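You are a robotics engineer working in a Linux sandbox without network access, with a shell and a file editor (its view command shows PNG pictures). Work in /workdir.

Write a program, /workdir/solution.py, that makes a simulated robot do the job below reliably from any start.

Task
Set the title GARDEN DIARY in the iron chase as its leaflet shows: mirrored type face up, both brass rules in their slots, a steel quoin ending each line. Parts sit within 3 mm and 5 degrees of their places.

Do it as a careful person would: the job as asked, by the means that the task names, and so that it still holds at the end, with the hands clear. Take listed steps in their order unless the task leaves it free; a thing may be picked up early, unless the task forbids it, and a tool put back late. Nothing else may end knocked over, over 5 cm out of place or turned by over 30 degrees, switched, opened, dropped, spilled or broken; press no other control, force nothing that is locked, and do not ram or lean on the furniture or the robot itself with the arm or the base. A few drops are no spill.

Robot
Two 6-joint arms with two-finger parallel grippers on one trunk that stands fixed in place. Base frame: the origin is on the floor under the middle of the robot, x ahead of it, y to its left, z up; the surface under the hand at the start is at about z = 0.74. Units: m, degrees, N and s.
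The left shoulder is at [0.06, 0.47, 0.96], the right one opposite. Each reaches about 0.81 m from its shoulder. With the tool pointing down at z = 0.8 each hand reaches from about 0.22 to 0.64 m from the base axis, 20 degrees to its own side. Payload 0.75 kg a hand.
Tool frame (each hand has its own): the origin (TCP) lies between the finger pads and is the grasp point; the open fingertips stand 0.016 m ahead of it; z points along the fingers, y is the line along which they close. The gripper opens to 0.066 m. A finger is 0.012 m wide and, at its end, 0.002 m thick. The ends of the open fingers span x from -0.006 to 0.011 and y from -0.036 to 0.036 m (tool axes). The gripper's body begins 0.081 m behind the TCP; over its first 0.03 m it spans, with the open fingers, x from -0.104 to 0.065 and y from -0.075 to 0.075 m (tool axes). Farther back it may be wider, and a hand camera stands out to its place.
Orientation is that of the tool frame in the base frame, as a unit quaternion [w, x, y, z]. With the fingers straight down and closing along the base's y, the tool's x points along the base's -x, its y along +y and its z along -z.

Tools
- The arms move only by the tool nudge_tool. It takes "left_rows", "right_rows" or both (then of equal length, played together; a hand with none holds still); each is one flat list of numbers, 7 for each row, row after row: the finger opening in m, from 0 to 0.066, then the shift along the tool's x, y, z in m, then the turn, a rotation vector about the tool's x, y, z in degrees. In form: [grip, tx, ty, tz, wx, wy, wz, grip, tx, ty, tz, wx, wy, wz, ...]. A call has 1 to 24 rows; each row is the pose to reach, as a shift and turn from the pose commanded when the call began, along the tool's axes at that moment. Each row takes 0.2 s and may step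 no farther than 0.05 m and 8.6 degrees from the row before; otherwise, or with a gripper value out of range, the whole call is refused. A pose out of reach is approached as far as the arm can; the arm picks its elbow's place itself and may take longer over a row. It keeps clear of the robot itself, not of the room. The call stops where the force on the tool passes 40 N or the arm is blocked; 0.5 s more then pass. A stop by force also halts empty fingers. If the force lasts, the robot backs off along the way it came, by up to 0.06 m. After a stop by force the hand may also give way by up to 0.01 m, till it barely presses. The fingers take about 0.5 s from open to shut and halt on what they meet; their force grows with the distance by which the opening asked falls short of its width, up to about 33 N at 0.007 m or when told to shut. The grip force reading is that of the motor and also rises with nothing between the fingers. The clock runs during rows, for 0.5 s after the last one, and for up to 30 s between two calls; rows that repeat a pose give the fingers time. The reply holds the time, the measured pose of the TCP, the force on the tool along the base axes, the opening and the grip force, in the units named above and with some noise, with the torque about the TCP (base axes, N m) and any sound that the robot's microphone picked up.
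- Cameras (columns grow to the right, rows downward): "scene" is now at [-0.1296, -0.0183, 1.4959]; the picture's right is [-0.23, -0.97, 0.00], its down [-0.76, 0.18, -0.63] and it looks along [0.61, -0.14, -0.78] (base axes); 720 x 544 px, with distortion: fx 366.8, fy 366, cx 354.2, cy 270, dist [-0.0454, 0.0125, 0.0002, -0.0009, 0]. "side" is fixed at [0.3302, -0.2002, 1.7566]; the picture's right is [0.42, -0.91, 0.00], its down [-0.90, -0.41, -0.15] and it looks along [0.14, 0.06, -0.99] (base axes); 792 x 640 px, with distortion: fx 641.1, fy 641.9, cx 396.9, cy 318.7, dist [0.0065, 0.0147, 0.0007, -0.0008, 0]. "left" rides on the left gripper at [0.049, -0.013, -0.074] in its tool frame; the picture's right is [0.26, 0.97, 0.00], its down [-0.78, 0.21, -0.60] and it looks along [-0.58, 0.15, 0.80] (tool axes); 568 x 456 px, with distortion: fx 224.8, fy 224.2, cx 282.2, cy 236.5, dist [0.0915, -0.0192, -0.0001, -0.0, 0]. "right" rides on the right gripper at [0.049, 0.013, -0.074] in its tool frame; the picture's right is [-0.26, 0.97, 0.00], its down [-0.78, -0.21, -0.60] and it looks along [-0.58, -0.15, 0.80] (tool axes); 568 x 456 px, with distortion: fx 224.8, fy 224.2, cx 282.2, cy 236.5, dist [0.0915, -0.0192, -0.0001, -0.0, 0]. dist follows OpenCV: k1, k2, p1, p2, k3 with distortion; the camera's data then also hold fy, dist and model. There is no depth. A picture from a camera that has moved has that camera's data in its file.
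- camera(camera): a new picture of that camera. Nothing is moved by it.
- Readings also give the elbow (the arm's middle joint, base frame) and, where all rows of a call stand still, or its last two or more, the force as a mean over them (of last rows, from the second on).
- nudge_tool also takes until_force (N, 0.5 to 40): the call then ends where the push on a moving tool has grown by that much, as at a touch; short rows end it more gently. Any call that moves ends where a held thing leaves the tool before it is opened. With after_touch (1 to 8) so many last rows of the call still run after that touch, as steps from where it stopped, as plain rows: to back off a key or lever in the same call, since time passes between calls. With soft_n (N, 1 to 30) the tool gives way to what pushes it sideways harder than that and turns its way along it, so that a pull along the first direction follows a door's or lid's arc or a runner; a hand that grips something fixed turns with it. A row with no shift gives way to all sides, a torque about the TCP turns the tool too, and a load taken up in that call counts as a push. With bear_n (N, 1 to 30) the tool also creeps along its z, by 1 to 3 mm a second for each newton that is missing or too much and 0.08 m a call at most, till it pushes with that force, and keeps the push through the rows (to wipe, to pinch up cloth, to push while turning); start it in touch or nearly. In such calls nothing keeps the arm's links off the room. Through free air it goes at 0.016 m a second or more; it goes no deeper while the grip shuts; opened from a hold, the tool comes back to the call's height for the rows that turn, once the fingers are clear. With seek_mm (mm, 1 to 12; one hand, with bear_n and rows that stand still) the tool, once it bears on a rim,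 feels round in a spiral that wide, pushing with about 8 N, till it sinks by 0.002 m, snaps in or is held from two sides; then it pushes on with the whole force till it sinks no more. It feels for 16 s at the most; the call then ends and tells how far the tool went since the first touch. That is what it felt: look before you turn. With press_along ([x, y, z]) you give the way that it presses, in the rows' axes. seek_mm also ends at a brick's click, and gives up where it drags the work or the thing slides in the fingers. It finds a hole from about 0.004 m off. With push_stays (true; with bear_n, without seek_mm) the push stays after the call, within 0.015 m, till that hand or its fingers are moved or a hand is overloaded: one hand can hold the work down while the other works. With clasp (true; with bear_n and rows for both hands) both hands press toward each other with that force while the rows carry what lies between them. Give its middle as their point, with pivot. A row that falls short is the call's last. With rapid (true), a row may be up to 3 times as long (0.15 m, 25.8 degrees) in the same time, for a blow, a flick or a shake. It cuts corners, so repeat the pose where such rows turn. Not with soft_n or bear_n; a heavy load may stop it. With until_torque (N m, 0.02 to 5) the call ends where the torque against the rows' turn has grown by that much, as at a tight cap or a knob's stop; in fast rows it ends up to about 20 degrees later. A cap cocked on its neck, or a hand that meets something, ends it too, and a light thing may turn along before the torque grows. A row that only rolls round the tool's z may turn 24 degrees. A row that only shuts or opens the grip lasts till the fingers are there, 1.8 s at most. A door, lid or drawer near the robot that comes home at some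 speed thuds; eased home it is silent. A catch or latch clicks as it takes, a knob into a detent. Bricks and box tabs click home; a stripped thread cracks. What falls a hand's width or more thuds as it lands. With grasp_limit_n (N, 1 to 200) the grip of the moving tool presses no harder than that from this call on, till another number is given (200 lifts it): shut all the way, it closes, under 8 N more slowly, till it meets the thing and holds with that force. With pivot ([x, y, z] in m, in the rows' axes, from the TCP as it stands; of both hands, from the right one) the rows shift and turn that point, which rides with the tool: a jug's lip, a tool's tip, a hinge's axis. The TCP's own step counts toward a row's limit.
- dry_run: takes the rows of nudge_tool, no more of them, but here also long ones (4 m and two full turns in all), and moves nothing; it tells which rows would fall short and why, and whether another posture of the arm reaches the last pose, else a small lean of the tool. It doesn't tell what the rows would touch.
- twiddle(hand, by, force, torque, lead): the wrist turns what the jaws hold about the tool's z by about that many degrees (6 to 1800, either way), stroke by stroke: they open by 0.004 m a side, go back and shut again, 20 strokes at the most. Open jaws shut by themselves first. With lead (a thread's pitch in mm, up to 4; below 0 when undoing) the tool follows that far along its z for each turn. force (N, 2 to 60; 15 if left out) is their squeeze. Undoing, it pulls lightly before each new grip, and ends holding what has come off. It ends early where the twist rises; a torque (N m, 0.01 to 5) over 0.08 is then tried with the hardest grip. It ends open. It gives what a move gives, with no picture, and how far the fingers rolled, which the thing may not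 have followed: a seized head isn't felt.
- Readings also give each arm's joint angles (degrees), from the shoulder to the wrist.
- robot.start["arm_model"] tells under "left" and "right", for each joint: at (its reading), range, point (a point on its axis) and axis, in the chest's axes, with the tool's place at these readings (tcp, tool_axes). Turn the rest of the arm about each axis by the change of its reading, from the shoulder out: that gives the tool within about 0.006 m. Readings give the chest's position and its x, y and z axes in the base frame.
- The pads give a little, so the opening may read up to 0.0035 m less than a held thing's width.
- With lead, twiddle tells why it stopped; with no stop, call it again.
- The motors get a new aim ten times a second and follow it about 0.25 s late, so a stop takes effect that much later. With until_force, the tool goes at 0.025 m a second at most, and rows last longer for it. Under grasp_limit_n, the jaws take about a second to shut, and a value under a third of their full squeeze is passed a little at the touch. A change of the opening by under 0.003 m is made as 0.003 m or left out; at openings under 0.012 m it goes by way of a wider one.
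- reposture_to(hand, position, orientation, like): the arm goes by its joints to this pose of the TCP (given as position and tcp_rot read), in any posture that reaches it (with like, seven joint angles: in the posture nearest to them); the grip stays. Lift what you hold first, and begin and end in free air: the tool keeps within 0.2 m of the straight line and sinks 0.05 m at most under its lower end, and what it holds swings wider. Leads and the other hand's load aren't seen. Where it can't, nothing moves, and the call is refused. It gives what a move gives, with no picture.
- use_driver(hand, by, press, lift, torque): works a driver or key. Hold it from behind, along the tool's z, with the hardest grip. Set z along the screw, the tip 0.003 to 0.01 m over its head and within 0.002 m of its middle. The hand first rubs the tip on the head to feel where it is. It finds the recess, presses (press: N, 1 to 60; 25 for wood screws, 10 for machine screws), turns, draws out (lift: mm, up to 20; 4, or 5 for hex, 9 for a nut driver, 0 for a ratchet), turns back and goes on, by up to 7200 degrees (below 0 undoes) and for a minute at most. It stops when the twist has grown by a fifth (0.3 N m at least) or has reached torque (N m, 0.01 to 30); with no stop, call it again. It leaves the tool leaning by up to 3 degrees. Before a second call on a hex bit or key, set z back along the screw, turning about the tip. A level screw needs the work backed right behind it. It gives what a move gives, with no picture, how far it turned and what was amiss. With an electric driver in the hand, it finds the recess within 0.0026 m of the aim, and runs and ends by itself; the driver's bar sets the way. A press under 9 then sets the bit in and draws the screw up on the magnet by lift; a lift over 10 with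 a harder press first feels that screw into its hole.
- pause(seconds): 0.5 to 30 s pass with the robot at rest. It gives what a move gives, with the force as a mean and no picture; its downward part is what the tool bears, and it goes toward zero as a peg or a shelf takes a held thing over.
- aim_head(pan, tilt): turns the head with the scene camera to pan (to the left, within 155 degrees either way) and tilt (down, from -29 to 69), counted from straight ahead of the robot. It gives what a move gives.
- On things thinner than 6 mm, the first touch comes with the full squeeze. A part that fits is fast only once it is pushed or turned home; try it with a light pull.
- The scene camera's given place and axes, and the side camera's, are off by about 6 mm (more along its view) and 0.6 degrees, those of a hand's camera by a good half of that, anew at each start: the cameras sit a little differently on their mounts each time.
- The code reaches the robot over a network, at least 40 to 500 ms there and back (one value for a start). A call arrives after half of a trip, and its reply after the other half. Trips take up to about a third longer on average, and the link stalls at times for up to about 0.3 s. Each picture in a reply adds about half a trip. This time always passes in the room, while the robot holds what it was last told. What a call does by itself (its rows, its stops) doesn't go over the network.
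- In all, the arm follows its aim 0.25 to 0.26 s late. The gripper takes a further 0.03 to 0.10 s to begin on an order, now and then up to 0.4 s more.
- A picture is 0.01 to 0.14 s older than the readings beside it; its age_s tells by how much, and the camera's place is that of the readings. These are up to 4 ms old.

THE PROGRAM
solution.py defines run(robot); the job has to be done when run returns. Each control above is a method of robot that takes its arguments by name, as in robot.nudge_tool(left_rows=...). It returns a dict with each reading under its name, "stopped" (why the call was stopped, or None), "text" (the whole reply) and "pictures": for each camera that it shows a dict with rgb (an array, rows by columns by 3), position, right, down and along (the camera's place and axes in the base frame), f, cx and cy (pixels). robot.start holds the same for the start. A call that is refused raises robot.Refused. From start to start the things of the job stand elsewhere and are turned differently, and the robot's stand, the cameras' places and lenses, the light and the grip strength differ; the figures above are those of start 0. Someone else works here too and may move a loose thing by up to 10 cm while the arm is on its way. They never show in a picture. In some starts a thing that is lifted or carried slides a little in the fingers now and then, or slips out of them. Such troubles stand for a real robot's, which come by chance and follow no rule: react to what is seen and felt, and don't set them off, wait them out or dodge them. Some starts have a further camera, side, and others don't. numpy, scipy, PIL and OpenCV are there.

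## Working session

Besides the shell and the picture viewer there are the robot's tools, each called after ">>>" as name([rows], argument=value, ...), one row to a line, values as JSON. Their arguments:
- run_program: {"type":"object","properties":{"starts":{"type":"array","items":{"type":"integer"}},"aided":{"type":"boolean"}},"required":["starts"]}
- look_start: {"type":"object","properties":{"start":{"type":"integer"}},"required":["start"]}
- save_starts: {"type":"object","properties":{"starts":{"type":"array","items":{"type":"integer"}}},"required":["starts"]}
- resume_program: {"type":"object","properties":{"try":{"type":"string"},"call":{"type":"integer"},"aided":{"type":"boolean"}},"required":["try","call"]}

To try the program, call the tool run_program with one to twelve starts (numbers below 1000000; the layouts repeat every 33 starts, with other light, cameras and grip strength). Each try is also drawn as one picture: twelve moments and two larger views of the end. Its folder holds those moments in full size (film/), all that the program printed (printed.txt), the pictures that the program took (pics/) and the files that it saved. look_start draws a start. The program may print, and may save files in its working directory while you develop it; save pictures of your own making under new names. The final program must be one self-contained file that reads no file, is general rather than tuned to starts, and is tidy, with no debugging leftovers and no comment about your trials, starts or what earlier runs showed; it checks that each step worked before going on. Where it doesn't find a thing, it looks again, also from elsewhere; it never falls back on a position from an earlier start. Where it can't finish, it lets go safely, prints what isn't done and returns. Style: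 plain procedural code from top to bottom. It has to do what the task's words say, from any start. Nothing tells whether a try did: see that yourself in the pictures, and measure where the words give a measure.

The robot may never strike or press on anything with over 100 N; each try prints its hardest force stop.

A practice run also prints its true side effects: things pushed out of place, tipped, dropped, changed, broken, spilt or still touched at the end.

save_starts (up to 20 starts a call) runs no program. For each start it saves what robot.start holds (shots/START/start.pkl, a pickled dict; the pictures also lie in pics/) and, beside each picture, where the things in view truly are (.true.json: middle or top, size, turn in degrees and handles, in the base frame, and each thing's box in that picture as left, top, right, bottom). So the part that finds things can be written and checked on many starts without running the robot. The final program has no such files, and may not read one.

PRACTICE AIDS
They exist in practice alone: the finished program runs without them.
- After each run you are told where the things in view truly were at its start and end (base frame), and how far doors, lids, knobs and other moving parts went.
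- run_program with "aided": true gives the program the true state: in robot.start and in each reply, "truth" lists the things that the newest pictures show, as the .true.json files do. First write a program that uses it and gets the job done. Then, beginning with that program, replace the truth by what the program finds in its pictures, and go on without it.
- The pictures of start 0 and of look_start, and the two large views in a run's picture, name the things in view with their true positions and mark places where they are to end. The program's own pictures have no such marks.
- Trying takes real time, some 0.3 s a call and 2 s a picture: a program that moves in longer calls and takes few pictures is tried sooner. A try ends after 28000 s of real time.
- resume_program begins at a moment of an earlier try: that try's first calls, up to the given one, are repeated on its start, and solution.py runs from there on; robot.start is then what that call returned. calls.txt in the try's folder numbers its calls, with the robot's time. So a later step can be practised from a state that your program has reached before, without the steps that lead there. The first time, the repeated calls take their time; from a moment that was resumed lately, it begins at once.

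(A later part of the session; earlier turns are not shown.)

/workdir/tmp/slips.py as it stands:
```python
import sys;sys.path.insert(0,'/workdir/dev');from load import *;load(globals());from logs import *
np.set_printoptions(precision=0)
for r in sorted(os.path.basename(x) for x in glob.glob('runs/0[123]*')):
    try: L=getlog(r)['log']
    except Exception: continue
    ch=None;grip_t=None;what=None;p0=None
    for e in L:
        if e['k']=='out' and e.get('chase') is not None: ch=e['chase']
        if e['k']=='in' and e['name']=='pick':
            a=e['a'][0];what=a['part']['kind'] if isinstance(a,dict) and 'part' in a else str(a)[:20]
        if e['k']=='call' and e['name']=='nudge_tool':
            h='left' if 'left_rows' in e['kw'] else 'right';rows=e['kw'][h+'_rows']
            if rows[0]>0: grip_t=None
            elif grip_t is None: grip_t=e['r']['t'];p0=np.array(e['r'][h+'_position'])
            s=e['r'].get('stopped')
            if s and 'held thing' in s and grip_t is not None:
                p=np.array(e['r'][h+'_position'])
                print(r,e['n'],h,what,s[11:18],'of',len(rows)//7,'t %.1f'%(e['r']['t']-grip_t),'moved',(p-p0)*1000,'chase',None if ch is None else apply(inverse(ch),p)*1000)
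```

```bash
cd /workdir && cat dev/slips.py; echo ------; cat dev/rep.py; echo ------; cat dev/meas.py; echo ------; cat dev/endp.py; echo -----; cat tmp/end095.txt | head -3; ls
```

```text
# slips.py RUN : pictures in mid-job that look like searches (camera 0.2 m from a spot on the table, off the usual hover heights)
import sys;sys.path.insert(0,'/workdir/dev');from load import *;load(globals(),'99');import json
for d in sorted(x for a in sys.argv[1:] for x in glob.glob('/workdir/runs/%s*'%a)):
    fs=sorted(glob.glob(d+'/pics/*_right.json')+glob.glob(d+'/pics/*_left.json'),key=lambda f:int(os.path.basename(f).split('_')[0]))
    out=[]
    for f in fs[18:-14]:
        T=camera_pose(json.load(open(f)));s=apply(T,[0,-0.55*0.2,0.835*0.2]);b=os.path.basename(f)
        if s[2]>0.745 or T[2,3]>0.935: out.append('%s%s(%.0f,%.0f|%.0f)'%(b.split('_')[0],b.split('_')[1][0],s[0]*100,s[1]*100,s[2]*1000))
    print(os.path.basename(d)[9:],len(fs),' '.join(out))
------
# rep.py RUN : runs of pictures from nearly the same pose (repeated insertions or picks)
import sys;sys.path.insert(0,'/workdir/dev');from load import *;load(globals(),'99');import json
for d in sorted(x for a in sys.argv[1:] for x in glob.glob('/workdir/runs/%s*'%a)):
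    fs=sorted(glob.glob(d+'/pics/*_right.json')+glob.glob(d+'/pics/*_left.json'),key=lambda f:int(os.path.basename(f).split('_')[0]))[18:]
    V=[(int(os.path.basename(f).split('_')[0]),camera_pose(json.load(open(f)))) for f in fs];out=[];run=[V[0][0]]
    for (a,A),(b,B) in zip(V,V[1:]):
        t=twist(inverse(A)@B)
        if np.linalg.norm(t[:3])<0.009 and np.linalg.norm(t[3:])<0.05 and b-a>3 and b<V[-1][0]-45: run.append(b)
        else:
            if len(run)>1: out.append(run)
            run=[b]
    print(os.path.basename(d)[9:],out)
------
import sys;sys.path.insert(0,'/workdir/dev');from load import *;load(globals(),'99')
idx=[0,1,10,3,4,5,6,7,8,9,2,11,12,13,16]
P=np.array([places()[i][1][:2,3] for i in idx])*1000;K=np.array([places(False)[i][1][:2,3] for i in idx])*1000
print('kinds',[places()[i][0] for i in idx]);print('even-packed',(K-P)[:,0])
for l in open(sys.argv[1]):
    v=np.array(l.split(),float);c,yaw,p=v[1:3],v[3],v[4:].reshape(-1,2)
    a=min(np.arange(yaw-.5,yaw+.51,.05),key=lambda a:np.var((((p-c)@about('z',a)[:2,:2])-P)[:,1]))
    d=(p-c)@about('z',a)[:2,:2]-P
    print(int(v[0]),'du',' '.join('%4.1f'%x for x in d[:,0]),'| max dv %.1f  max %.1f'%(np.abs(d[:,1]).max(),np.linalg.norm(d,axis=1).max()))
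------
# endp.py ENDFILE RUNNO : the two slanted end views (rules) of each run, from pics/ only
import sys;sys.path.insert(0,'/workdir/dev');from load import *;load(globals(),'99');import json
ims=[]
for l in open(sys.argv[1]):
    v=np.array(l.split(),float);d='/workdir/runs/%s_start%d/pics/'%(sys.argv[2],v[0]);C=flat(v[1]/1000,v[2]/1000,TABLE,v[3])
    fs=sorted(glob.glob(d+'*_right.json'),key=lambda f:int(os.path.basename(f).split('_')[0]))[-16:];c=[]
    for f in fs:
        j=json.load(open(f));T=camera_pose(j);c.append((T[2,3],f,j,T))
    for _,f,j,T in sorted(sorted(c,key=lambda x:-x[0])[:2],key=lambda x:x[1]):
        im=cv2.imread(f[:-4]+'png');P=project(j,apply(inverse(T)@C,outline(OUTER)+[0,0,0.02]));x0,y0=np.clip(P.min(0)-22,0,None).astype(int);x1,y1=(P.max(0)+22).astype(int)
        k=im[y0:y1,x0:x1];s=min(375/k.shape[1],300/k.shape[0]);k=cv2.resize(k,None,fx=s,fy=s,interpolation=cv2.INTER_CUBIC)[:300,:375]
        o=np.zeros((300,375,3),np.uint8);o[:k.shape[0],:k.shape[1]]=k;cv2.putText(o,'%d %s'%(v[0],os.path.basename(f)[:3]),(5,20),0,.6,(0,255,0),2);ims.append(o)
while len(ims)%12: ims.append(ims[0]*0)
for n in range(0,len(ims),12): cv2.imwrite('/workdir/tmp/a%d.png'%(n//12+1),np.vstack([np.hstack(ims[k:k+4]) for k in range(n,n+12,4)]))
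-----
507 429 -174 157 354 -172 378 -182 447 -152 420 -199 439 -207 462 -217 372 -120 390 -128 407 -135 425 -143 400 -191 469 -161 487 -168 404 -231 505 -176
508 373 -130 88 348 -59 347 -85 400 -139 345 -130 344 -151 344 -174 403 -57 402 -77 401 -95 401 -115 346 -109 399 -162 398 -182 310 -127 397 -201
509 441 -196 173 369 -215 395 -218 453 -170 440 -223 460 -226 484 -229 372 -160 392 -162 409 -165 430 -167 418 -221 477 -173 496 -175 434 -258 515 -178
build.sh
dev
pics
runs
shots
solution.py
src
start0
tmp
```

```bash
cd /workdir && export OPENBLAS_NUM_THREADS=1 && cat dev/rows.py; ls runs | grep ^095; ls runs/095_start517; for s in 517 509 512 515; do echo == $s; cat runs/095_start$s/printed.txt | head; ls runs/095_start$s/pics | grep png | sed 's/.png//;s/_right/r/;s/_left/l/;s/_scene/s/' | tr '\n' ' '; echo; done; head -20 runs/095_start517/calls.txt
```

```text
# rows.py RUNNO start:a:b ... : one row of pictures per stretch
import sys,cv2,numpy as np,glob,os
rows=[];w=200;c=8
for arg in sys.argv[2:]:
    s,a,b=map(int,arg.split(':'));ims=[]
    for f in sorted(glob.glob('/workdir/runs/%s_start%d/pics/*t.png'%(sys.argv[1],s)),key=lambda f:int(os.path.basename(f).split('_')[0])):
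        if a<=int(os.path.basename(f).split('_')[0])<=b:
            im=cv2.resize(cv2.imread(f),(w,w*4//5),interpolation=cv2.INTER_AREA);cv2.putText(im,'%d %s'%(s,os.path.basename(f)[:5]),(3,14),0,.45,(0,255,0),2);ims.append(im)
    while len(ims)%c: ims.append(ims[0]*0)
    rows+=[np.hstack(ims[k:k+c]) for k in range(0,len(ims),c)]
cv2.imwrite('/workdir/tmp/a.png',np.vstack(rows))
095_start507
095_start508
095_start509
095_start510
095_start511
095_start512
095_start513
095_start514
095_start515
095_start516
095_start517
095_start518
calls.txt
film
film.png
pics
printed.txt
solution.py
== 517
All parts are set.
000l 000r 000s 000_side 005s 009l 011l 014l 017l 019l 022l 024l 028r 031r 033r 036r 038r 041r 043r 046r 048r 051r 070r 074l 076l 079l 096r 102r 111r 114r 121r 129r 132r 142r 150r 154r 160r 167r 170l 184r 189r 196r 199r 206r 212r 215r 222r 229r 232r 242r 248r 254r 257r 264r 270r 274l 286r 292r 299r 302l 304l 320r 326r 333r 336l 349r 354r 362r 365r 371r 377r 380r 385r 398r 400r 404l 415r 423r 439r 442r 447r 450r 456r 459l 471r 478r 480r 492r 497r 499r 501r 516r 522r 524r 526r 541r 546r 548r 550r 567r 572r 574r 576r 578r 584r 586r 588r 590r 593r 595r 597r 599r 601r 603r 605r 607r 609r 611r 613r 615r 617r 619r 621r 623r 631r 639r 647r 649r 651r 
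== 509
All parts are set.
000l 000r 000s 000_side 005s 009l 012l 014l 017l 019l 022l 024l 028r 031r 033r 036r 038r 041r 043r 046r 048r 051r 053r 056r 071r 075l 089r 095r 104r 109r 118r 125r 130r 138r 145r 149r 159r 167r 172l 185r 190r 197r 201r 209r 216r 220r 228r 236r 241r 254r 260r 266r 271r 278r 288r 292l 305r 312r 320r 324l 340r 345r 352r 358r 362l 375r 380r 387r 392r 400r 406r 409r 416r 430r 435l 445r 452r 456r 459r 470r 474r 480r 484r 491r 493r 506r 512r 514r 519r 522r 530r 532r 534r 537r 539r 541r 543r 545r 547r 549r 551r 553r 555r 557r 559r 561r 563r 565r 567r 575r 584r 590r 592r 594r 
== 512
All parts are set.
000l 000r 000s 000_side 005s 009l 011l 014l 016l 019l 021l 024l 028r 031r 033r 036r 038r 041r 043r 046r 048r 052l 070r 076r 086r 088r 094r 103r 105r 111r 119r 121r 127r 137r 140l 154r 162r 168r 177r 179r 186r 196r 198r 203r 211r 213r 223r 228r 238r 240r 245r 254r 257l 270r 278r 284r 287l 301r 308r 317r 320l 333r 341r 347r 349r 351r 353r 358r 366r 368r 375r 388r 392l 403r 410r 425r 427r 432r 434r 442r 445l 458r 465r 467r 476r 478r 480r 482r 484r 486r 488r 490r 492r 494r 496r 499r 501r 503r 505r 507r 509r 511r 513r 520r 528r 536r 538r 540r 
== 515
All parts are set.
000l 000r 000s 000_side 005s 009l 011l 014l 017l 019l 022l 024l 028r 031r 033r 036r 038r 041r 043r 046r 048r 051r 063r 068l 084r 091r 099r 101r 108r 116r 118r 125r 132r 134r 147r 152r 160r 163l 178r 180r 183r 186r 193r 200r 202r 207r 214r 216r 224r 230r 233l 245r 252r 258r 260r 272r 277r 285r 288l 299r 305r 312r 315l 329r 335r 341r 344l 357r 364r 370r 372r 378r 385r 387r 393r 406r 409l 419r 427r 438r 440r 446r 448r 456r 460l 475r 482r 485r 491r 494r 496r 498r 500r 502r 504r 506r 508r 510r 512r 514r 516r 518r 520r 522r 524r 526r 528r 536r 543r 549r 551r 553r 
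1 3.3 s nudge_tool
2 7.1 s nudge_tool
3 8.5 s aim_head
4 8.7 s camera
5 14.4 s nudge_tool
6 15.9 s nudge_tool
7 16.2 s camera
8 19.1 s nudge_tool
9 19.4 s camera
10 22.7 s nudge_tool
11 22.9 s camera
12 25.8 s nudge_tool
13 26.1 s camera
14 29.0 s nudge_tool
15 29.3 s camera
16 32.6 s nudge_tool
17 32.9 s camera
18 36.0 s nudge_tool
19 36.2 s camera
20 51.7 s nudge_tool
```

>>> run_program(starts=[519,520,521,522,523,524,525,526,527,528,529,530])

```text
start 519: the program ran to its end; ended at 977 s after 495 calls; force stops 0; side effects: none; picture: runs/096_start519/film.png
truly, at the start (base frame, m): iron chase middle [0.514, -0.158, 0.748], turned -96.0 degrees; letter g type middle [0.485, 0.088, 0.756], turned -88.0 degrees; letter a type middle [0.473, -0.347, 0.756], turned -92.0 degrees; letter r type middle [0.558, 0.042, 0.756], turned -90.0 degrees; letter d type middle [0.544, -0.397, 0.756], turned -81.0 degrees; letter e type middle [0.411, 0.135, 0.756], turned -80.0 degrees; letter n type middle [0.408, -0.405, 0.756], turned -88.0 degrees; leaf ornament middle [0.412, -0.459, 0.756], turned -93.0 degrees; letter d type middle [0.423, 0.027, 0.756], turned -84.0 degrees; letter i type middle [0.541, -0.344, 0.756], turned -82.0 degrees; letter a type middle [0.479, 0.142, 0.756], turned -82.0 degrees; letter r type middle [0.479, -0.455, 0.756], turned -88.0 degrees; letter y type middle [0.417, 0.081, 0.756], turned -84.0 degrees; leaf ornament middle [0.476, -0.401, 0.756], turned -88.0 degrees; brass rule middle [0.504, -0.504, 0.756], turned 3.0 degrees; steel quoin middle [0.491, 0.035, 0.755], turned -88.0 degrees
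truly, at the end (base frame, m): iron chase middle [0.444, -0.183, 0.748], turned -100.0 degrees; letter g type middle [0.459, -0.256, 0.758], turned -100.0 degrees; letter a type middle [0.463, -0.231, 0.758], turned -100.0 degrees; letter r type middle [0.419, -0.169, 0.758], turned -100.0 degrees; letter d type middle [0.471, -0.186, 0.758], turned -100.0 degrees; letter e type middle [0.475, -0.166, 0.758], turned -100.0 degrees; letter n type middle [0.479, -0.141, 0.758], turned -100.0 degrees; leaf ornament middle [0.404, -0.25, 0.758], turned -100.0 degrees; letter d type middle [0.408, -0.231, 0.758], turned -100.0 degrees; letter i type middle [0.411, -0.213, 0.758], turned -100.0 degrees; letter a type middle [0.414, -0.193, 0.758], turned -100.0 degrees; letter r type middle [0.467, -0.207, 0.758], turned -100.0 degrees; letter y type middle [0.423, -0.146, 0.758], turned -100.0 degrees; leaf ornament middle [0.427, -0.127, 0.758], turned -100.0 degrees; brass rule middle [0.506, -0.193, 0.758], turned 80.0 degrees; steel quoin middle [0.43, -0.108, 0.757], turned -100.0 degrees
All parts are set.

start 520: the program ran to its end; ended at 1048 s after 505 calls; force stops 0; side effects: none; picture: runs/096_start520/film.png
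truly, at the start (base frame, m): iron chase middle [0.585, -0.084, 0.748], turned -3.0 degrees; letter g type middle [0.508, 0.14, 0.756], turned -75.0 degrees; letter a type middle [0.543, -0.247, 0.756], turned -93.0 degrees; letter r type middle [0.59, 0.112, 0.756], turned -77.0 degrees; letter d type middle [0.613, -0.297, 0.756], turned -82.0 degrees; letter e type middle [0.426, 0.169, 0.756], turned -67.0 degrees; letter n type middle [0.477, -0.304, 0.756], turned -88.0 degrees; leaf ornament middle [0.48, -0.358, 0.756], turned -94.0 degrees; letter d type middle [0.461, 0.067, 0.756], turned -71.0 degrees; letter i type middle [0.61, -0.243, 0.756], turned -83.0 degrees; letter a type middle [0.49, 0.191, 0.756], turned -69.0 degrees; letter r type middle [0.548, -0.354, 0.756], turned -89.0 degrees; letter y type middle [0.443, 0.118, 0.756], turned -71.0 degrees; leaf ornament middle [0.545, -0.3, 0.756], turned -89.0 degrees; brass rule middle [0.572, -0.403, 0.756], turned 3.0 degrees; steel quoin middle [0.525, 0.089, 0.755], turned -75.0 degrees
truly, at the end (base frame, m): iron chase middle [0.371, -0.107, 0.748], turned -9.0 degrees; letter g type middle [0.444, -0.09, 0.758], turned -9.0 degrees; letter a type middle [0.418, -0.087, 0.758], turned -9.0 degrees; letter r type middle [0.358, -0.133, 0.758], turned -9.0 degrees; letter d type middle [0.373, -0.08, 0.758], turned -9.0 degrees; letter e type middle [0.353, -0.077, 0.758], turned -9.0 degrees; letter n type middle [0.328, -0.073, 0.758], turned -9.0 degrees; leaf ornament middle [0.439, -0.145, 0.758], turned -9.0 degrees; letter d type middle [0.42, -0.142, 0.758], turned -9.0 degrees; letter i type middle [0.402, -0.139, 0.758], turned -9.0 degrees; letter a type middle [0.382,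 -0.136, 0.758], turned -9.0 degrees; letter r type middle [0.395, -0.083, 0.758], turned -9.0 degrees; letter y type middle [0.338, -0.129, 0.758], turned -9.0 degrees; leaf ornament middle [0.316, -0.126, 0.758], turned -9.0 degrees; brass rule middle [0.38, -0.045, 0.758], turned 171.0 degrees; steel quoin middle [0.297, -0.123, 0.757], turned -9.0 degrees
All parts are set.

start 521: the program ran to its end; ended at 1091 s after 474 calls; force stops 0; side effects: none; picture: runs/096_start521/film.png
truly, at the start (base frame, m): iron chase middle [0.461, -0.144, 0.748], turned -94.0 degrees; letter g type middle [0.506, 0.077, 0.756], turned -89.0 degrees; letter a type middle [0.484, -0.333, 0.756], turned -111.0 degrees; letter r type middle [0.579, 0.03, 0.756], turned -91.0 degrees; letter d type middle [0.535, -0.404, 0.756], turned -100.0 degrees; letter e type middle [0.433, 0.124, 0.756], turned -81.0 degrees; letter n type middle [0.404, -0.367, 0.756], turned -107.0 degrees; leaf ornament middle [0.39, -0.42, 0.756], turned -112.0 degrees; letter d type middle [0.444, 0.017, 0.756], turned -85.0 degrees; letter i type middle [0.55, -0.352, 0.756], turned -101.0 degrees; letter a type middle [0.501, 0.131, 0.756], turned -83.0 degrees; letter r type middle [0.455, -0.438, 0.756], turned -107.0 degrees; letter y type middle [0.439, 0.071, 0.756], turned -84.0 degrees; leaf ornament middle [0.47, -0.386, 0.756], turned -107.0 degrees; brass rule middle [0.463, -0.492, 0.756], turned -15.0 degrees; steel quoin middle [0.511, 0.023, 0.755], turned -89.0 degrees
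truly, at the end (base frame, m): iron chase middle [0.46, -0.145, 0.748], turned -93.0 degrees; letter g type middle [0.483, -0.216, 0.758], turned -93.0 degrees; letter a type middle [0.485, -0.19, 0.758], turned -94.0 degrees; letter r type middle [0.434, -0.135, 0.758], turned -93.0 degrees; letter d type middle [0.488, -0.145, 0.758], turned -94.0 degrees; letter e type middle [0.489, -0.124, 0.758], turned -94.0 degrees; letter n type middle [0.491, -0.099, 0.758], turned -94.0 degrees; leaf ornament middle [0.429, -0.217, 0.758], turned -93.0 degrees; letter d type middle [0.43, -0.197, 0.758], turned -93.0 degrees; letter i type middle [0.431, -0.179, 0.758], turned -93.0 degrees; letter a type middle [0.432, -0.158, 0.758], turned -93.0 degrees; letter r type middle [0.487, -0.167, 0.758], turned -94.0 degrees; letter y type middle [0.435, -0.111, 0.758], turned -94.0 degrees; leaf ornament middle [0.437, -0.092, 0.758], turned -94.0 degrees; brass rule middle [0.523, -0.148, 0.758], turned -93.0 degrees; steel quoin middle [0.438, -0.072, 0.757], turned -93.0 degrees
All parts are set.

start 522: the program ran to its end; ended at 999 s after 491 calls; force stops 0; side effects: none; picture: runs/096_start522/film.png
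truly, at the start (base frame, m): iron chase middle [0.49, -0.142, 0.748], turned -12.0 degrees; letter g type middle [0.474, 0.092, 0.756], turned -98.0 degrees; letter a type middle [0.541, -0.314, 0.756], turned -99.0 degrees; letter r type middle [0.538, 0.033, 0.756], turned -100.0 degrees; letter d type middle [0.605, -0.372, 0.756], turned -88.0 degrees; letter e type middle [0.409, 0.15, 0.756], turned -90.0 degrees; letter n type middle [0.47, -0.363, 0.756], turned -95.0 degrees; leaf ornament middle [0.466, -0.417, 0.756], turned -100.0 degrees; letter d type middle [0.402, 0.042, 0.756], turned -94.0 degrees; letter i type middle [0.609, -0.318, 0.756], turned -89.0 degrees; letter a type middle [0.477, 0.145, 0.756], turned -92.0 degrees; letter r type middle [0.534, -0.421, 0.756], turned -95.0 degrees; letter y type middle [0.406, 0.096, 0.756], turned -94.0 degrees; leaf ornament middle [0.538, -0.368, 0.756], turned -95.0 degrees; brass rule middle [0.553, -0.473, 0.756], turned -4.0 degrees; steel quoin middle [0.47, 0.038, 0.755], turned -98.0 degrees
truly, at the end (base frame, m): iron chase middle [0.413, -0.159, 0.748], turned -16.0 degrees; letter g type middle [0.487, -0.151, 0.758], turned -16.0 degrees; letter a type middle [0.462, -0.144, 0.758], turned -16.0 degrees; letter r type middle [0.397, -0.183, 0.758], turned -16.0 degrees; letter d type middle [0.419, -0.132, 0.758], turned -16.0 degrees; letter e type middle [0.399, -0.127, 0.758], turned -16.0 degrees; letter n type middle [0.375, -0.12, 0.758], turned -16.0 degrees; leaf ornament middle [0.476, -0.205, 0.758], turned -16.0 degrees; letter d type middle [0.457, -0.2, 0.758], turned -16.0 degrees; letter i type middle [0.44, -0.195, 0.758], turned -16.0 degrees; letter a type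 middle [0.42, -0.189, 0.758], turned -16.0 degrees; letter r type middle [0.439, -0.138, 0.758], turned -16.0 degrees; letter y type middle [0.375, -0.177, 0.758], turned -16.0 degrees; leaf ornament middle [0.356, -0.172, 0.758], turned -16.0 degrees; brass rule middle [0.43, -0.099, 0.758], turned -16.0 degrees; steel quoin middle [0.337, -0.166, 0.757], turned -16.0 degrees
All parts are set.

start 523: the program ran to its end; ended at 1238 s after 539 calls; force stops 0; side effects: none; picture: runs/096_start523/film.png
truly, at the start (base frame, m): iron chase middle [0.552, -0.149, 0.748], turned 102.0 degrees; letter g type middle [0.531, 0.096, 0.756], turned -94.0 degrees; letter a type middle [0.534, -0.354, 0.756], turned -107.0 degrees; letter r type middle [0.599, 0.043, 0.756], turned -96.0 degrees; letter d type middle [0.59, -0.42, 0.756], turned -95.0 degrees; letter e type middle [0.462, 0.15, 0.756], turned -86.0 degrees; letter n type middle [0.457, -0.395, 0.756], turned -102.0 degrees; leaf ornament middle [0.446, -0.448, 0.756], turned -107.0 degrees; letter d type middle [0.463, 0.042, 0.756], turned -90.0 degrees; letter i type middle [0.6, -0.367, 0.756], turned -97.0 degrees; letter a type middle [0.53, 0.15, 0.756], turned -88.0 degrees; letter r type middle [0.513, -0.46, 0.756], turned -103.0 degrees; letter y type middle [0.463, 0.096, 0.756], turned -90.0 degrees; leaf ornament middle [0.523, -0.407, 0.756], turned -103.0 degrees; brass rule middle [0.525, -0.514, 0.756], turned -11.0 degrees; steel quoin middle [0.531, 0.042, 0.755], turned -94.0 degrees
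truly, at the end (base frame, m): iron chase middle [0.445, -0.188, 0.748], turned 98.0 degrees; letter g type middle [0.409, -0.123, 0.758], turned 98.0 degrees; letter a type middle [0.412, -0.149, 0.758], turned 98.0 degrees; letter r type middle [0.473, -0.193, 0.758], turned 98.0 degrees; letter d type middle [0.418, -0.193, 0.758], turned 98.0 degrees; letter e type middle [0.421, -0.214, 0.758], turned 98.0 degrees; letter n type middle [0.424, -0.238, 0.758], turned 98.0 degrees; leaf ornament middle [0.462, -0.112, 0.758], turned 98.0 degrees; letter d type middle [0.465, -0.132, 0.758], turned 98.0 degrees; letter i type middle [0.467, -0.149, 0.758], turned 98.0 degrees; letter a type middle [0.47, -0.17, 0.758], turned 98.0 degrees; letter r type middle [0.415, -0.172, 0.758], turned 98.0 degrees; letter y type middle [0.477, -0.216, 0.758], turned 98.0 degrees; leaf ornament middle [0.479, -0.236, 0.758], turned 98.0 degrees; brass rule middle [0.383, -0.197, 0.758], turned 98.0 degrees; steel quoin middle [0.482, -0.255, 0.757], turned 98.0 degrees
All parts are set.

start 524: the program ran to its end; ended at 1000 s after 482 calls; force stops 0; side effects: none; picture: runs/096_start524/film.png
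truly, at the start (base frame, m): iron chase middle [0.464, -0.147, 0.748], turned 11.0 degrees; letter g type middle [0.4, 0.114, 0.756], turned -102.0 degrees; letter a type middle [0.466, -0.32, 0.756], turned -95.0 degrees; letter r type middle [0.46, 0.052, 0.756], turned -104.0 degrees; letter d type middle [0.535, -0.373, 0.756], turned -84.0 degrees; letter e type middle [0.339, 0.177, 0.756], turned -94.0 degrees; letter n type middle [0.399, -0.375, 0.756], turned -90.0 degrees; leaf ornament middle [0.399, -0.429, 0.756], turned -96.0 degrees; letter d type middle [0.325, 0.07, 0.756], turned -98.0 degrees; letter i type middle [0.534, -0.319, 0.756], turned -85.0 degrees; letter a type middle [0.407, 0.168, 0.756], turned -96.0 degrees; letter r type middle [0.467, -0.428, 0.756], turned -91.0 degrees; letter y type middle [0.332, 0.123, 0.756], turned -98.0 degrees; leaf ornament middle [0.467, -0.374, 0.756], turned -91.0 degrees; brass rule middle [0.49, -0.478, 0.756], turned 1.0 degrees; steel quoin middle [0.392, 0.061, 0.755], turned -102.0 degrees
truly, at the end (base frame, m): iron chase middle [0.421, -0.173, 0.748], turned 10.0 degrees; letter g type middle [0.485, -0.134, 0.758], turned 10.0 degrees; letter a type middle [0.459, -0.138, 0.758], turned 10.0 degrees; letter r type middle [0.417, -0.201, 0.758], turned 10.0 degrees; letter d type middle [0.414, -0.146, 0.758], turned 10.0 degrees; letter e type middle [0.394, -0.15, 0.758], turned 10.0 degrees; letter n type middle [0.37, -0.154, 0.758], turned 10.0 degrees; leaf ornament middle [0.498, -0.187, 0.758], turned 10.0 degrees; letter d type middle [0.478, -0.19, 0.758], turned 10.0 degrees; letter i type middle [0.46, -0.193, 0.758], turned 10.0 degrees; letter a type middle [0.44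, -0.197, 0.758], turned 10.0 degrees; letter r type middle [0.436, -0.142, 0.758], turned 10.0 degrees; letter y type middle [0.394, -0.206, 0.758], turned 10.0 degrees; leaf ornament middle [0.375, -0.209, 0.758], turned 10.0 degrees; brass rule middle [0.41, -0.111, 0.758], turned -170.0 degrees; steel quoin middle [0.356, -0.213, 0.757], turned 10.0 degrees
All parts are set.

start 525: the program ran to its end; ended at 1021 s after 503 calls; force stops 0; side effects: none; picture: runs/096_start525/film.png
truly, at the start (base frame, m): iron chase middle [0.504, -0.097, 0.748], turned 15.0 degrees; letter g type middle [0.447, 0.122, 0.756], turned -98.0 degrees; letter a type middle [0.491, -0.319, 0.756], turned -75.0 degrees; letter r type middle [0.511, 0.064, 0.756], turned -100.0 degrees; letter d type middle [0.573, -0.346, 0.756], turned -64.0 degrees; letter e type middle [0.382, 0.181, 0.756], turned -90.0 degrees; letter n type middle [0.446, -0.394, 0.756], turned -70.0 degrees; leaf ornament middle [0.465, -0.444, 0.756], turned -76.0 degrees; letter d type middle [0.376, 0.073, 0.756], turned -94.0 degrees; letter i type middle [0.554, -0.295, 0.756], turned -65.0 degrees; letter a type middle [0.45, 0.176, 0.756], turned -92.0 degrees; letter r type middle [0.529, -0.42, 0.756], turned -71.0 degrees; letter y type middle [0.379, 0.127, 0.756], turned -94.0 degrees; leaf ornament middle [0.51, -0.37, 0.756], turned -71.0 degrees; brass rule middle [0.567, -0.459, 0.756], turned 21.0 degrees; steel quoin middle [0.443, 0.069, 0.755], turned -98.0 degrees
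truly, at the end (base frame, m): iron chase middle [0.419, -0.161, 0.748], turned 14.0 degrees; letter g type middle [0.48, -0.118, 0.758], turned 14.0 degrees; letter a type middle [0.455, -0.124, 0.758], turned 14.0 degrees; letter r type middle [0.417, -0.19, 0.758], turned 14.0 degrees; letter d type middle [0.411, -0.135, 0.758], turned 14.0 degrees; letter e type middle [0.391, -0.14, 0.758], turned 14.0 degrees; letter n type middle [0.369, -0.146, 0.758], turned 13.0 degrees; leaf ornament middle [0.497, -0.17, 0.758], turned 14.0 degrees; letter d type middle [0.478, -0.175, 0.758], turned 14.0 degrees; letter i type middle [0.46, -0.179, 0.758], turned 14.0 degrees; letter a type middle [0.44, -0.184, 0.758], turned 14.0 degrees; letter r type middle [0.432, -0.13, 0.758], turned 14.0 degrees; letter y type middle [0.395, -0.195, 0.758], turned 14.0 degrees; leaf ornament middle [0.376, -0.2, 0.758], turned 14.0 degrees; brass rule middle [0.404, -0.101, 0.758], turned -166.0 degrees; steel quoin middle [0.357, -0.205, 0.757], turned 14.0 degrees
All parts are set.

start 526: the program ran to its end; ended at 1043 s after 482 calls; force stops 0; side effects: none; picture: runs/096_start526/film.png
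truly, at the start (base frame, m): iron chase middle [0.507, -0.153, 0.748], turned 93.0 degrees; letter g type middle [0.459, 0.084, 0.756], turned -103.0 degrees; letter a type middle [0.497, -0.367, 0.756], turned -97.0 degrees; letter r type middle [0.519, 0.021, 0.756], turned -105.0 degrees; letter d type middle [0.564, -0.422, 0.756], turned -85.0 degrees; letter e type middle [0.399, 0.147, 0.756], turned -94.0 degrees; letter n type middle [0.428, -0.42, 0.756], turned -92.0 degrees; leaf ornament middle [0.427, -0.474, 0.756], turned -97.0 degrees; letter d type middle [0.384, 0.04, 0.756], turned -98.0 degrees; letter i type middle [0.565, -0.368, 0.756], turned -87.0 degrees; letter a type middle [0.467, 0.137, 0.756], turned -96.0 degrees; letter r type middle [0.495, -0.475, 0.756], turned -93.0 degrees; letter y type middle [0.392, 0.093, 0.756], turned -98.0 degrees; leaf ornament middle [0.496, -0.421, 0.756], turned -93.0 degrees; brass rule middle [0.516, -0.525, 0.756], turned -1.0 degrees; steel quoin middle [0.452, 0.03, 0.755], turned -102.0 degrees
truly, at the end (base frame, m): iron chase middle [0.446, -0.201, 0.748], turned 92.0 degrees; letter g type middle [0.416, -0.132, 0.758], turned 92.0 degrees; letter a type middle [0.417, -0.158, 0.758], turned 92.0 degrees; letter r type middle [0.474, -0.209, 0.758], turned 92.0 degrees; letter d type middle [0.419, -0.204, 0.758], turned 92.0 degrees; letter e type middle [0.42, -0.224, 0.758], turned 92.0 degrees; letter n type middle [0.421, -0.249, 0.758], turned 92.0 degrees; leaf ornament middle [0.471, -0.127, 0.758], turned 92.0 degrees; letter d type middle [0.471, -0.147, 0.758], turned 92.0 degrees; letter i type middle [0.472, -0.165, 0.758], turned 92.0 degrees; letter a type middle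 [0.473, -0.185, 0.758], turned 92.0 degrees; letter r type middle [0.418, -0.182, 0.758], turned 92.0 degrees; letter y type middle [0.475, -0.231, 0.758], turned 93.0 degrees; leaf ornament middle [0.475, -0.251, 0.758], turned 92.0 degrees; brass rule middle [0.384, -0.203, 0.758], turned 92.0 degrees; steel quoin middle [0.476, -0.271, 0.757], turned 92.0 degrees
All parts are set.

start 527: the program ran to its end; ended at 1041 s after 518 calls; force stops 0; side effects: none; picture: runs/096_start527/film.png
truly, at the start (base frame, m): iron chase middle [0.573, -0.158, 0.748], turned 17.0 degrees; letter g type middle [0.52, 0.065, 0.756], turned -92.0 degrees; letter a type middle [0.588, -0.331, 0.756], turned -107.0 degrees; letter r type middle [0.591, 0.014, 0.756], turned -94.0 degrees; letter d type middle [0.644, -0.397, 0.756], turned -95.0 degrees; letter e type middle [0.449, 0.115, 0.756], turned -83.0 degrees; letter n type middle [0.511, -0.371, 0.756], turned -102.0 degrees; leaf ornament middle [0.5, -0.424, 0.756], turned -107.0 degrees; letter d type middle [0.455, 0.007, 0.756], turned -87.0 degrees; letter i type middle [0.654, -0.344, 0.756], turned -97.0 degrees; letter a type middle [0.517, 0.119, 0.756], turned -85.0 degrees; letter r type middle [0.567, -0.437, 0.756], turned -103.0 degrees; letter y type middle [0.452, 0.061, 0.756], turned -87.0 degrees; leaf ornament middle [0.577, -0.384, 0.756], turned -103.0 degrees; brass rule middle [0.579, -0.491, 0.756], turned -11.0 degrees; steel quoin middle [0.523, 0.011, 0.755], turned -91.0 degrees
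truly, at the end (base frame, m): iron chase middle [0.427, -0.182, 0.748], turned 16.0 degrees; letter g type middle [0.486, -0.136, 0.758], turned 16.0 degrees; letter a type middle [0.461, -0.143, 0.758], turned 16.0 degrees; letter r type middle [0.426, -0.211, 0.758], turned 16.0 degrees; letter d type middle [0.418, -0.156, 0.758], turned 16.0 degrees; letter e type middle [0.398, -0.162, 0.758], turned 16.0 degrees; letter n type middle [0.375, -0.169, 0.758], turned 17.0 degrees; leaf ornament middle [0.505, -0.187, 0.758], turned 16.0 degrees; letter d type middle [0.486, -0.193, 0.758], turned 16.0 degrees; letter i type middle [0.468, -0.198, 0.758], turned 16.0 degrees; letter a type middle [0.449, -0.204, 0.758], turned 16.0 degrees; letter r type middle [0.438, -0.15, 0.758], turned 16.0 degrees; letter y type middle [0.404, -0.217, 0.758], turned 16.0 degrees; leaf ornament middle [0.386, -0.223, 0.758], turned 16.0 degrees; brass rule middle [0.41, -0.122, 0.758], turned 16.0 degrees; steel quoin middle [0.367, -0.228, 0.757], turned 16.0 degrees
All parts are set.

start 528: the program ran to its end; ended at 989 s after 497 calls; force stops 0; side effects: none; picture: runs/096_start528/film.png
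truly, at the start (base frame, m): iron chase middle [0.527, -0.156, 0.748], turned -9.0 degrees; letter g type middle [0.528, 0.063, 0.756], turned -98.0 degrees; letter a type middle [0.437, -0.343, 0.756], turned -110.0 degrees; letter r type middle [0.592, 0.005, 0.756], turned -100.0 degrees; letter d type middle [0.49, -0.412, 0.756], turned -98.0 degrees; letter e type middle [0.463, 0.121, 0.756], turned -90.0 degrees; letter n type middle [0.358, -0.38, 0.756], turned -105.0 degrees; leaf ornament middle [0.345, -0.432, 0.756], turned -110.0 degrees; letter d type middle [0.456, 0.014, 0.756], turned -94.0 degrees; letter i type middle [0.503, -0.36, 0.756], turned -100.0 degrees; letter a type middle [0.531, 0.117, 0.756], turned -92.0 degrees; letter r type middle [0.411, -0.448, 0.756], turned -106.0 degrees; letter y type middle [0.46, 0.067, 0.756], turned -94.0 degrees; leaf ornament middle [0.424, -0.396, 0.756], turned -106.0 degrees; brass rule middle [0.42, -0.502, 0.756], turned -14.0 degrees; steel quoin middle [0.524, 0.009, 0.755], turned -98.0 degrees
truly, at the end (base frame, m): iron chase middle [0.45, -0.204, 0.748], turned -8.0 degrees; letter g type middle [0.523, -0.186, 0.758], turned -8.0 degrees; letter a type middle [0.498, -0.183, 0.758], turned -8.0 degrees; letter r type middle [0.438, -0.23, 0.758], turned -8.0 degrees; letter d type middle [0.453, -0.177, 0.758], turned -8.0 degrees; letter e type middle [0.432, -0.174, 0.758], turned -8.0 degrees; letter n type middle [0.409, -0.171, 0.758], turned -8.0 degrees; leaf ornament middle [0.52, -0.241, 0.758], turned -8.0 degrees; letter d type middle [0.5, -0.238, 0.758], turned -8.0 degrees; letter i type middle [0.482, -0.236, 0.758], turned -8.0 degrees; letter a type middle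 [0.462, -0.233, 0.758], turned -8.0 degrees; letter r type middle [0.474, -0.18, 0.758], turned -8.0 degrees; letter y type middle [0.415, -0.227, 0.758], turned -8.0 degrees; leaf ornament middle [0.396, -0.225, 0.758], turned -8.0 degrees; brass rule middle [0.459, -0.142, 0.758], turned -8.0 degrees; steel quoin middle [0.376, -0.222, 0.757], turned 172.0 degrees
All parts are set.

start 529: the program ran to its end; ended at 1047 s after 507 calls; force stops 0; side effects: none; picture: runs/096_start529/film.png
truly, at the start (base frame, m): iron chase middle [0.564, -0.157, 0.748], turned 4.0 degrees; letter g type middle [0.543, 0.108, 0.756], turned -95.0 degrees; letter a type middle [0.534, -0.334, 0.756], turned -95.0 degrees; letter r type middle [0.61, 0.053, 0.756], turned -97.0 degrees; letter d type middle [0.603, -0.387, 0.756], turned -84.0 degrees; letter e type middle [0.475, 0.163, 0.756], turned -87.0 degrees; letter n type middle [0.467, -0.389, 0.756], turned -90.0 degrees; leaf ornament middle [0.468, -0.443, 0.756], turned -96.0 degrees; letter d type middle [0.474, 0.055, 0.756], turned -91.0 degrees; letter i type middle [0.602, -0.333, 0.756], turned -85.0 degrees; letter a type middle [0.543, 0.162, 0.756], turned -89.0 degrees; letter r type middle [0.536, -0.442, 0.756], turned -91.0 degrees; letter y type middle [0.475, 0.109, 0.756], turned -90.0 degrees; leaf ornament middle [0.535, -0.388, 0.756], turned -91.0 degrees; brass rule middle [0.558, -0.492, 0.756], turned 1.0 degrees; steel quoin middle [0.542, 0.054, 0.755], turned -95.0 degrees
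truly, at the end (base frame, m): iron chase middle [0.449, -0.211, 0.748], turned -2.0 degrees; letter g type middle [0.52, -0.186, 0.758], turned -2.0 degrees; letter a type middle [0.494, -0.185, 0.758], turned -2.0 degrees; letter r type middle [0.44, -0.238, 0.758], turned -2.0 degrees; letter d type middle [0.449, -0.183, 0.758], turned -2.0 degrees; letter e type middle [0.428, -0.183, 0.758], turned -2.0 degrees; letter n type middle [0.404, -0.182, 0.758], turned -2.0 degrees; leaf ornament middle [0.522, -0.241, 0.758], turned -2.0 degrees; letter d type middle [0.502, -0.24, 0.758], turned -2.0 degrees; letter i type middle [0.484, -0.239, 0.758], turned -2.0 degrees; letter a type middle [0.464, -0.239, 0.758], turned -2.0 degrees; letter r type middle [0.47, -0.184, 0.758], turned -2.0 degrees; letter y type middle [0.417, -0.237, 0.758], turned -2.0 degrees; leaf ornament middle [0.397, -0.237, 0.758], turned -2.0 degrees; brass rule middle [0.452, -0.148, 0.758], turned 178.0 degrees; steel quoin middle [0.377, -0.236, 0.757], turned -2.0 degrees
All parts are set.

start 530: the program ran to its end; ended at 1050 s after 520 calls; force stops 0; side effects: none; picture: runs/096_start530/film.png
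truly, at the start (base frame, m): iron chase middle [0.523, -0.114, 0.748], turned -90.0 degrees; letter g type middle [0.587, 0.14, 0.756], turned -95.0 degrees; letter a type middle [0.568, -0.304, 0.756], turned -96.0 degrees; letter r type middle [0.655, 0.086, 0.756], turned -97.0 degrees; letter d type middle [0.636, -0.358, 0.756], turned -85.0 degrees; letter e type middle [0.519, 0.194, 0.756], turned -86.0 degrees; letter n type middle [0.5, -0.358, 0.756], turned -91.0 degrees; leaf ornament middle [0.5, -0.412, 0.756], turned -97.0 degrees; letter d type middle [0.519, 0.086, 0.756], turned -90.0 degrees; letter i type middle [0.636, -0.304, 0.756], turned -86.0 degrees; letter a type middle [0.587, 0.194, 0.756], turned -88.0 degrees; letter r type middle [0.568, -0.412, 0.756], turned -92.0 degrees; letter y type middle [0.519, 0.14, 0.756], turned -90.0 degrees; leaf ornament middle [0.568, -0.358, 0.756], turned -92.0 degrees; brass rule middle [0.59, -0.462, 0.756], turned 0.0 degrees; steel quoin middle [0.587, 0.086, 0.755], turned -94.0 degrees
truly, at the end (base frame, m): iron chase middle [0.41, -0.154, 0.748], turned -96.0 degrees; letter g type middle [0.43, -0.226, 0.758], turned -96.0 degrees; letter a type middle [0.433, -0.2, 0.758], turned -96.0 degrees; letter r type middle [0.384, -0.143, 0.758], turned -96.0 degrees; letter d type middle [0.437, -0.155, 0.758], turned -96.0 degrees; letter e type middle [0.439, -0.134, 0.758], turned -96.0 degrees; letter n type middle [0.442, -0.11, 0.758], turned -96.0 degrees; leaf ornament middle [0.376, -0.224, 0.758], turned -96.0 degrees; letter d type middle [0.378, -0.204, 0.758], turned -96.0 degrees; letter i type middle [0.379, -0.187, 0.758], turned -96.0 degrees; letter a type middle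 [0.381, -0.166, 0.758], turned -96.0 degrees; letter r type middle [0.435, -0.177, 0.758], turned -96.0 degrees; letter y type middle [0.386, -0.119, 0.758], turned -96.0 degrees; leaf ornament middle [0.388, -0.1, 0.758], turned -96.0 degrees; brass rule middle [0.472, -0.159, 0.758], turned -96.0 degrees; steel quoin middle [0.39, -0.08, 0.757], turned -96.0 degrees
All parts are set.
```

```bash
cd /workdir && export OPENBLAS_NUM_THREADS=1 && cat > tmp/end096.txt <<'E'
519 444 -183 -100 459 -256 463 -231 419 -169 471 -186 475 -166 479 -141 404 -250 408 -231 411 -213 414 -193 467 -207 423 -146 427 -127 506 -193 430 -108
520 371 -107 -9 444 -90 418 -87 358 -133 373 -80 353 -77 328 -73 439 -145 420 -142 402 -139 382 -136 395 -83 338 -129 316 -126 380 -45 297 -123
521 460 -145 -93.4 483 -216 485 -190 434 -135 488 -145 489 -124 491 -99 429 -217 430 -197 431 -179 432 -158 487 -167 435 -111 437 -92 523 -148 438 -72
522 413 -159 -16 487 -151 462 -144 397 -183 419 -132 399 -127 375 -120 476 -205 457 -200 440 -195 420 -189 439 -138 375 -177 356 -172 430 -99 337 -166
523 445 -188 98 409 -123 412 -149 473 -193 418 -193 421 -214 424 -238 462 -112 465 -132 467 -149 470 -170 415 -172 477 -216 479 -236 383 -197 482 -255
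524 421 -173 10 485 -134 459 -138 417 -201 414 -146 394 -150 370 -154 498 -187 478 -190 460 -193 440 -197 436 -142 394 -206 375 -209 410 -111 356 -213
525 419 -161 14 480 -118 455 -124 417 -190 411 -135 391 -140 369 -146 497 -170 478 -175 460 -179 440 -184 432 -130 395 -195 376 -200 404 -101 357 -205
526 446 -201 92 416 -132 417 -158 474 -209 419 -204 420 -224 421 -249 471 -127 471 -147 472 -165 473 -185 418 -182 475 -231 475 -251 384 -203 476 -271
527 427 -182 16 486 -136 461 -143 426 -211 418 -156 398 -162 375 -169 505 -187 486 -193 468 -198 449 -204 438 -150 404 -217 386 -223 410 -122 367 -228
528 450 -204 -8 523 -186 498 -183 438 -230 453 -177 432 -174 409 -171 520 -241 500 -238 482 -236 462 -233 474 -180 415 -227 396 -225 459 -142 376 -222
529 449 -211 -2 520 -186 494 -185 440 -238 449 -183 428 -183 404 -182 522 -241 502 -240 484 -239 464 -239 470 -184 417 -237 397 -237 452 -148 377 -236
530 410 -154 -96 430 -226 433 -200 384 -143 437 -155 439 -134 442 -110 376 -224 378 -204 379 -187 381 -166 435 -177 386 -119 388 -100 472 -159 390 -80
E
python dev/meas.py tmp/end096.txt; python dev/endp.py tmp/end096.txt 096; python dev/slips.py 096; python dev/rep.py 096
```

```text
kinds ['G', 'A', 'R', 'D', 'E', 'N', 'leaf', 'D', 'I', 'A', 'R', 'Y', 'leaf', 'rule', 'quoin']
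even-packed [0.36 0.73 1.83 1.45 1.81 2.18 0.37 0.73 1.1  1.47 1.09 2.2  2.57 0.   2.93]
519 du -0.3  0.7  0.8  0.8  1.4 -1.4 -0.1  0.8  0.9  1.2  0.4 -1.5 -1.3 -1.2 -0.7 | max dv 0.7  max 1.5
520 du  0.2  0.3  1.2  0.6  1.3 -1.4 -0.2  0.9  0.9  1.3  1.0  1.9 -0.7 -0.5 -0.1 | max dv 0.7  max 2.0
521 du -0.1  0.2  1.8  0.9  0.8 -1.7  0.7  1.0  1.3  0.8  1.1 -1.2 -0.6 -1.1 -0.8 | max dv 1.1  max 2.0
522 du -0.3  0.1  1.1  1.3  1.6 -0.8 -0.1  0.5  1.1  0.8  0.4 -0.7 -0.7  0.3 -0.7 | max dv 0.4  max 1.7
523 du -0.2 -0.0  1.3  1.4  1.2 -0.5 -0.1 -0.0  1.1  0.5  0.9 -0.9 -1.4 -0.5 -0.8 | max dv 0.6  max 1.4
524 du  0.5  0.5  1.1  0.6  1.2 -0.6  0.1  0.2  0.2  0.4  1.2 -1.3 -0.9  0.3 -0.5 | max dv 0.8  max 1.3
525 du  0.2  0.8  1.1  1.2  1.6  1.3  0.4  1.0  0.9  0.8  1.1 -0.4 -0.4 -0.0 -0.2 | max dv 0.8  max 1.6
526 du  0.7  1.0  1.0  0.8  1.7 -0.8 -0.2  0.2  0.4  0.9  1.0  0.0 -0.3  0.4 -0.5 | max dv 0.6  max 1.8
527 du  0.2  0.6  0.9  1.5  1.5  0.1  0.2  0.6  0.2  0.9  0.6 -0.8 -0.2  0.7  0.0 | max dv 0.5  max 1.5
528 du  0.6  1.7  1.6  2.2  1.9  1.3  1.1  1.2  1.4  1.7  1.6 -0.5 -0.0  0.8 -0.4 | max dv 0.5  max 2.2
529 du  0.7  1.0  2.0  1.8  1.7  0.3  0.8  1.1  1.4  1.9  1.0  0.0 -0.3  0.9 -0.5 | max dv 0.6  max 2.0
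530 du  0.2  0.4  1.7  1.0  0.9 -0.7 -0.1  0.1  1.3  0.8  1.4 -1.3 -0.8 -1.1 -1.0 | max dv 0.5  max 1.8
519 106 064r(44,-19|758)
520 106 070r(37,-11|764)
521 110 055r(54,-42|794) 057r(50,-42|804) 060r(50,-36|758) 062r(48,-46|756) 065r(47,2|764) 067r(47,-14|758)
522 109 064r(41,-16|758)
523 112 065r(44,-18|759) 229r(45,-18|756) 515r(44,-17|756)
524 114 052r(43,-38|737) 055r(54,-39|790) 057r(49,-39|803) 060r(50,-33|753) 062r(48,-43|751) 065r(31,7|760) 067r(45,-15|762) 081r(41,-17|764) 207r(41,-17|762) 382r(35,-10|746) 419r(37,-22|746)
525 106 065r(41,-17|763) 399r(34,-9|745) 434r(37,-21|746)
526 108 064r(45,-22|759) 423r(45,-21|755) 455r(45,-21|756)
527 107 066r(42,-18|759)
528 106 065r(44,-22|765)
529 109 053r(56,-17|761) 074r(44,-21|766) 206r(45,-22|765)
530 106 065r(40,-17|768)
519 [[463, 469]]
520 []
521 []
522 [[123, 130]]
523 []
524 []
525 [[255, 261]]
526 []
527 [[460, 466]]
528 [[93, 100], [196, 202]]
529 []
530 []
```

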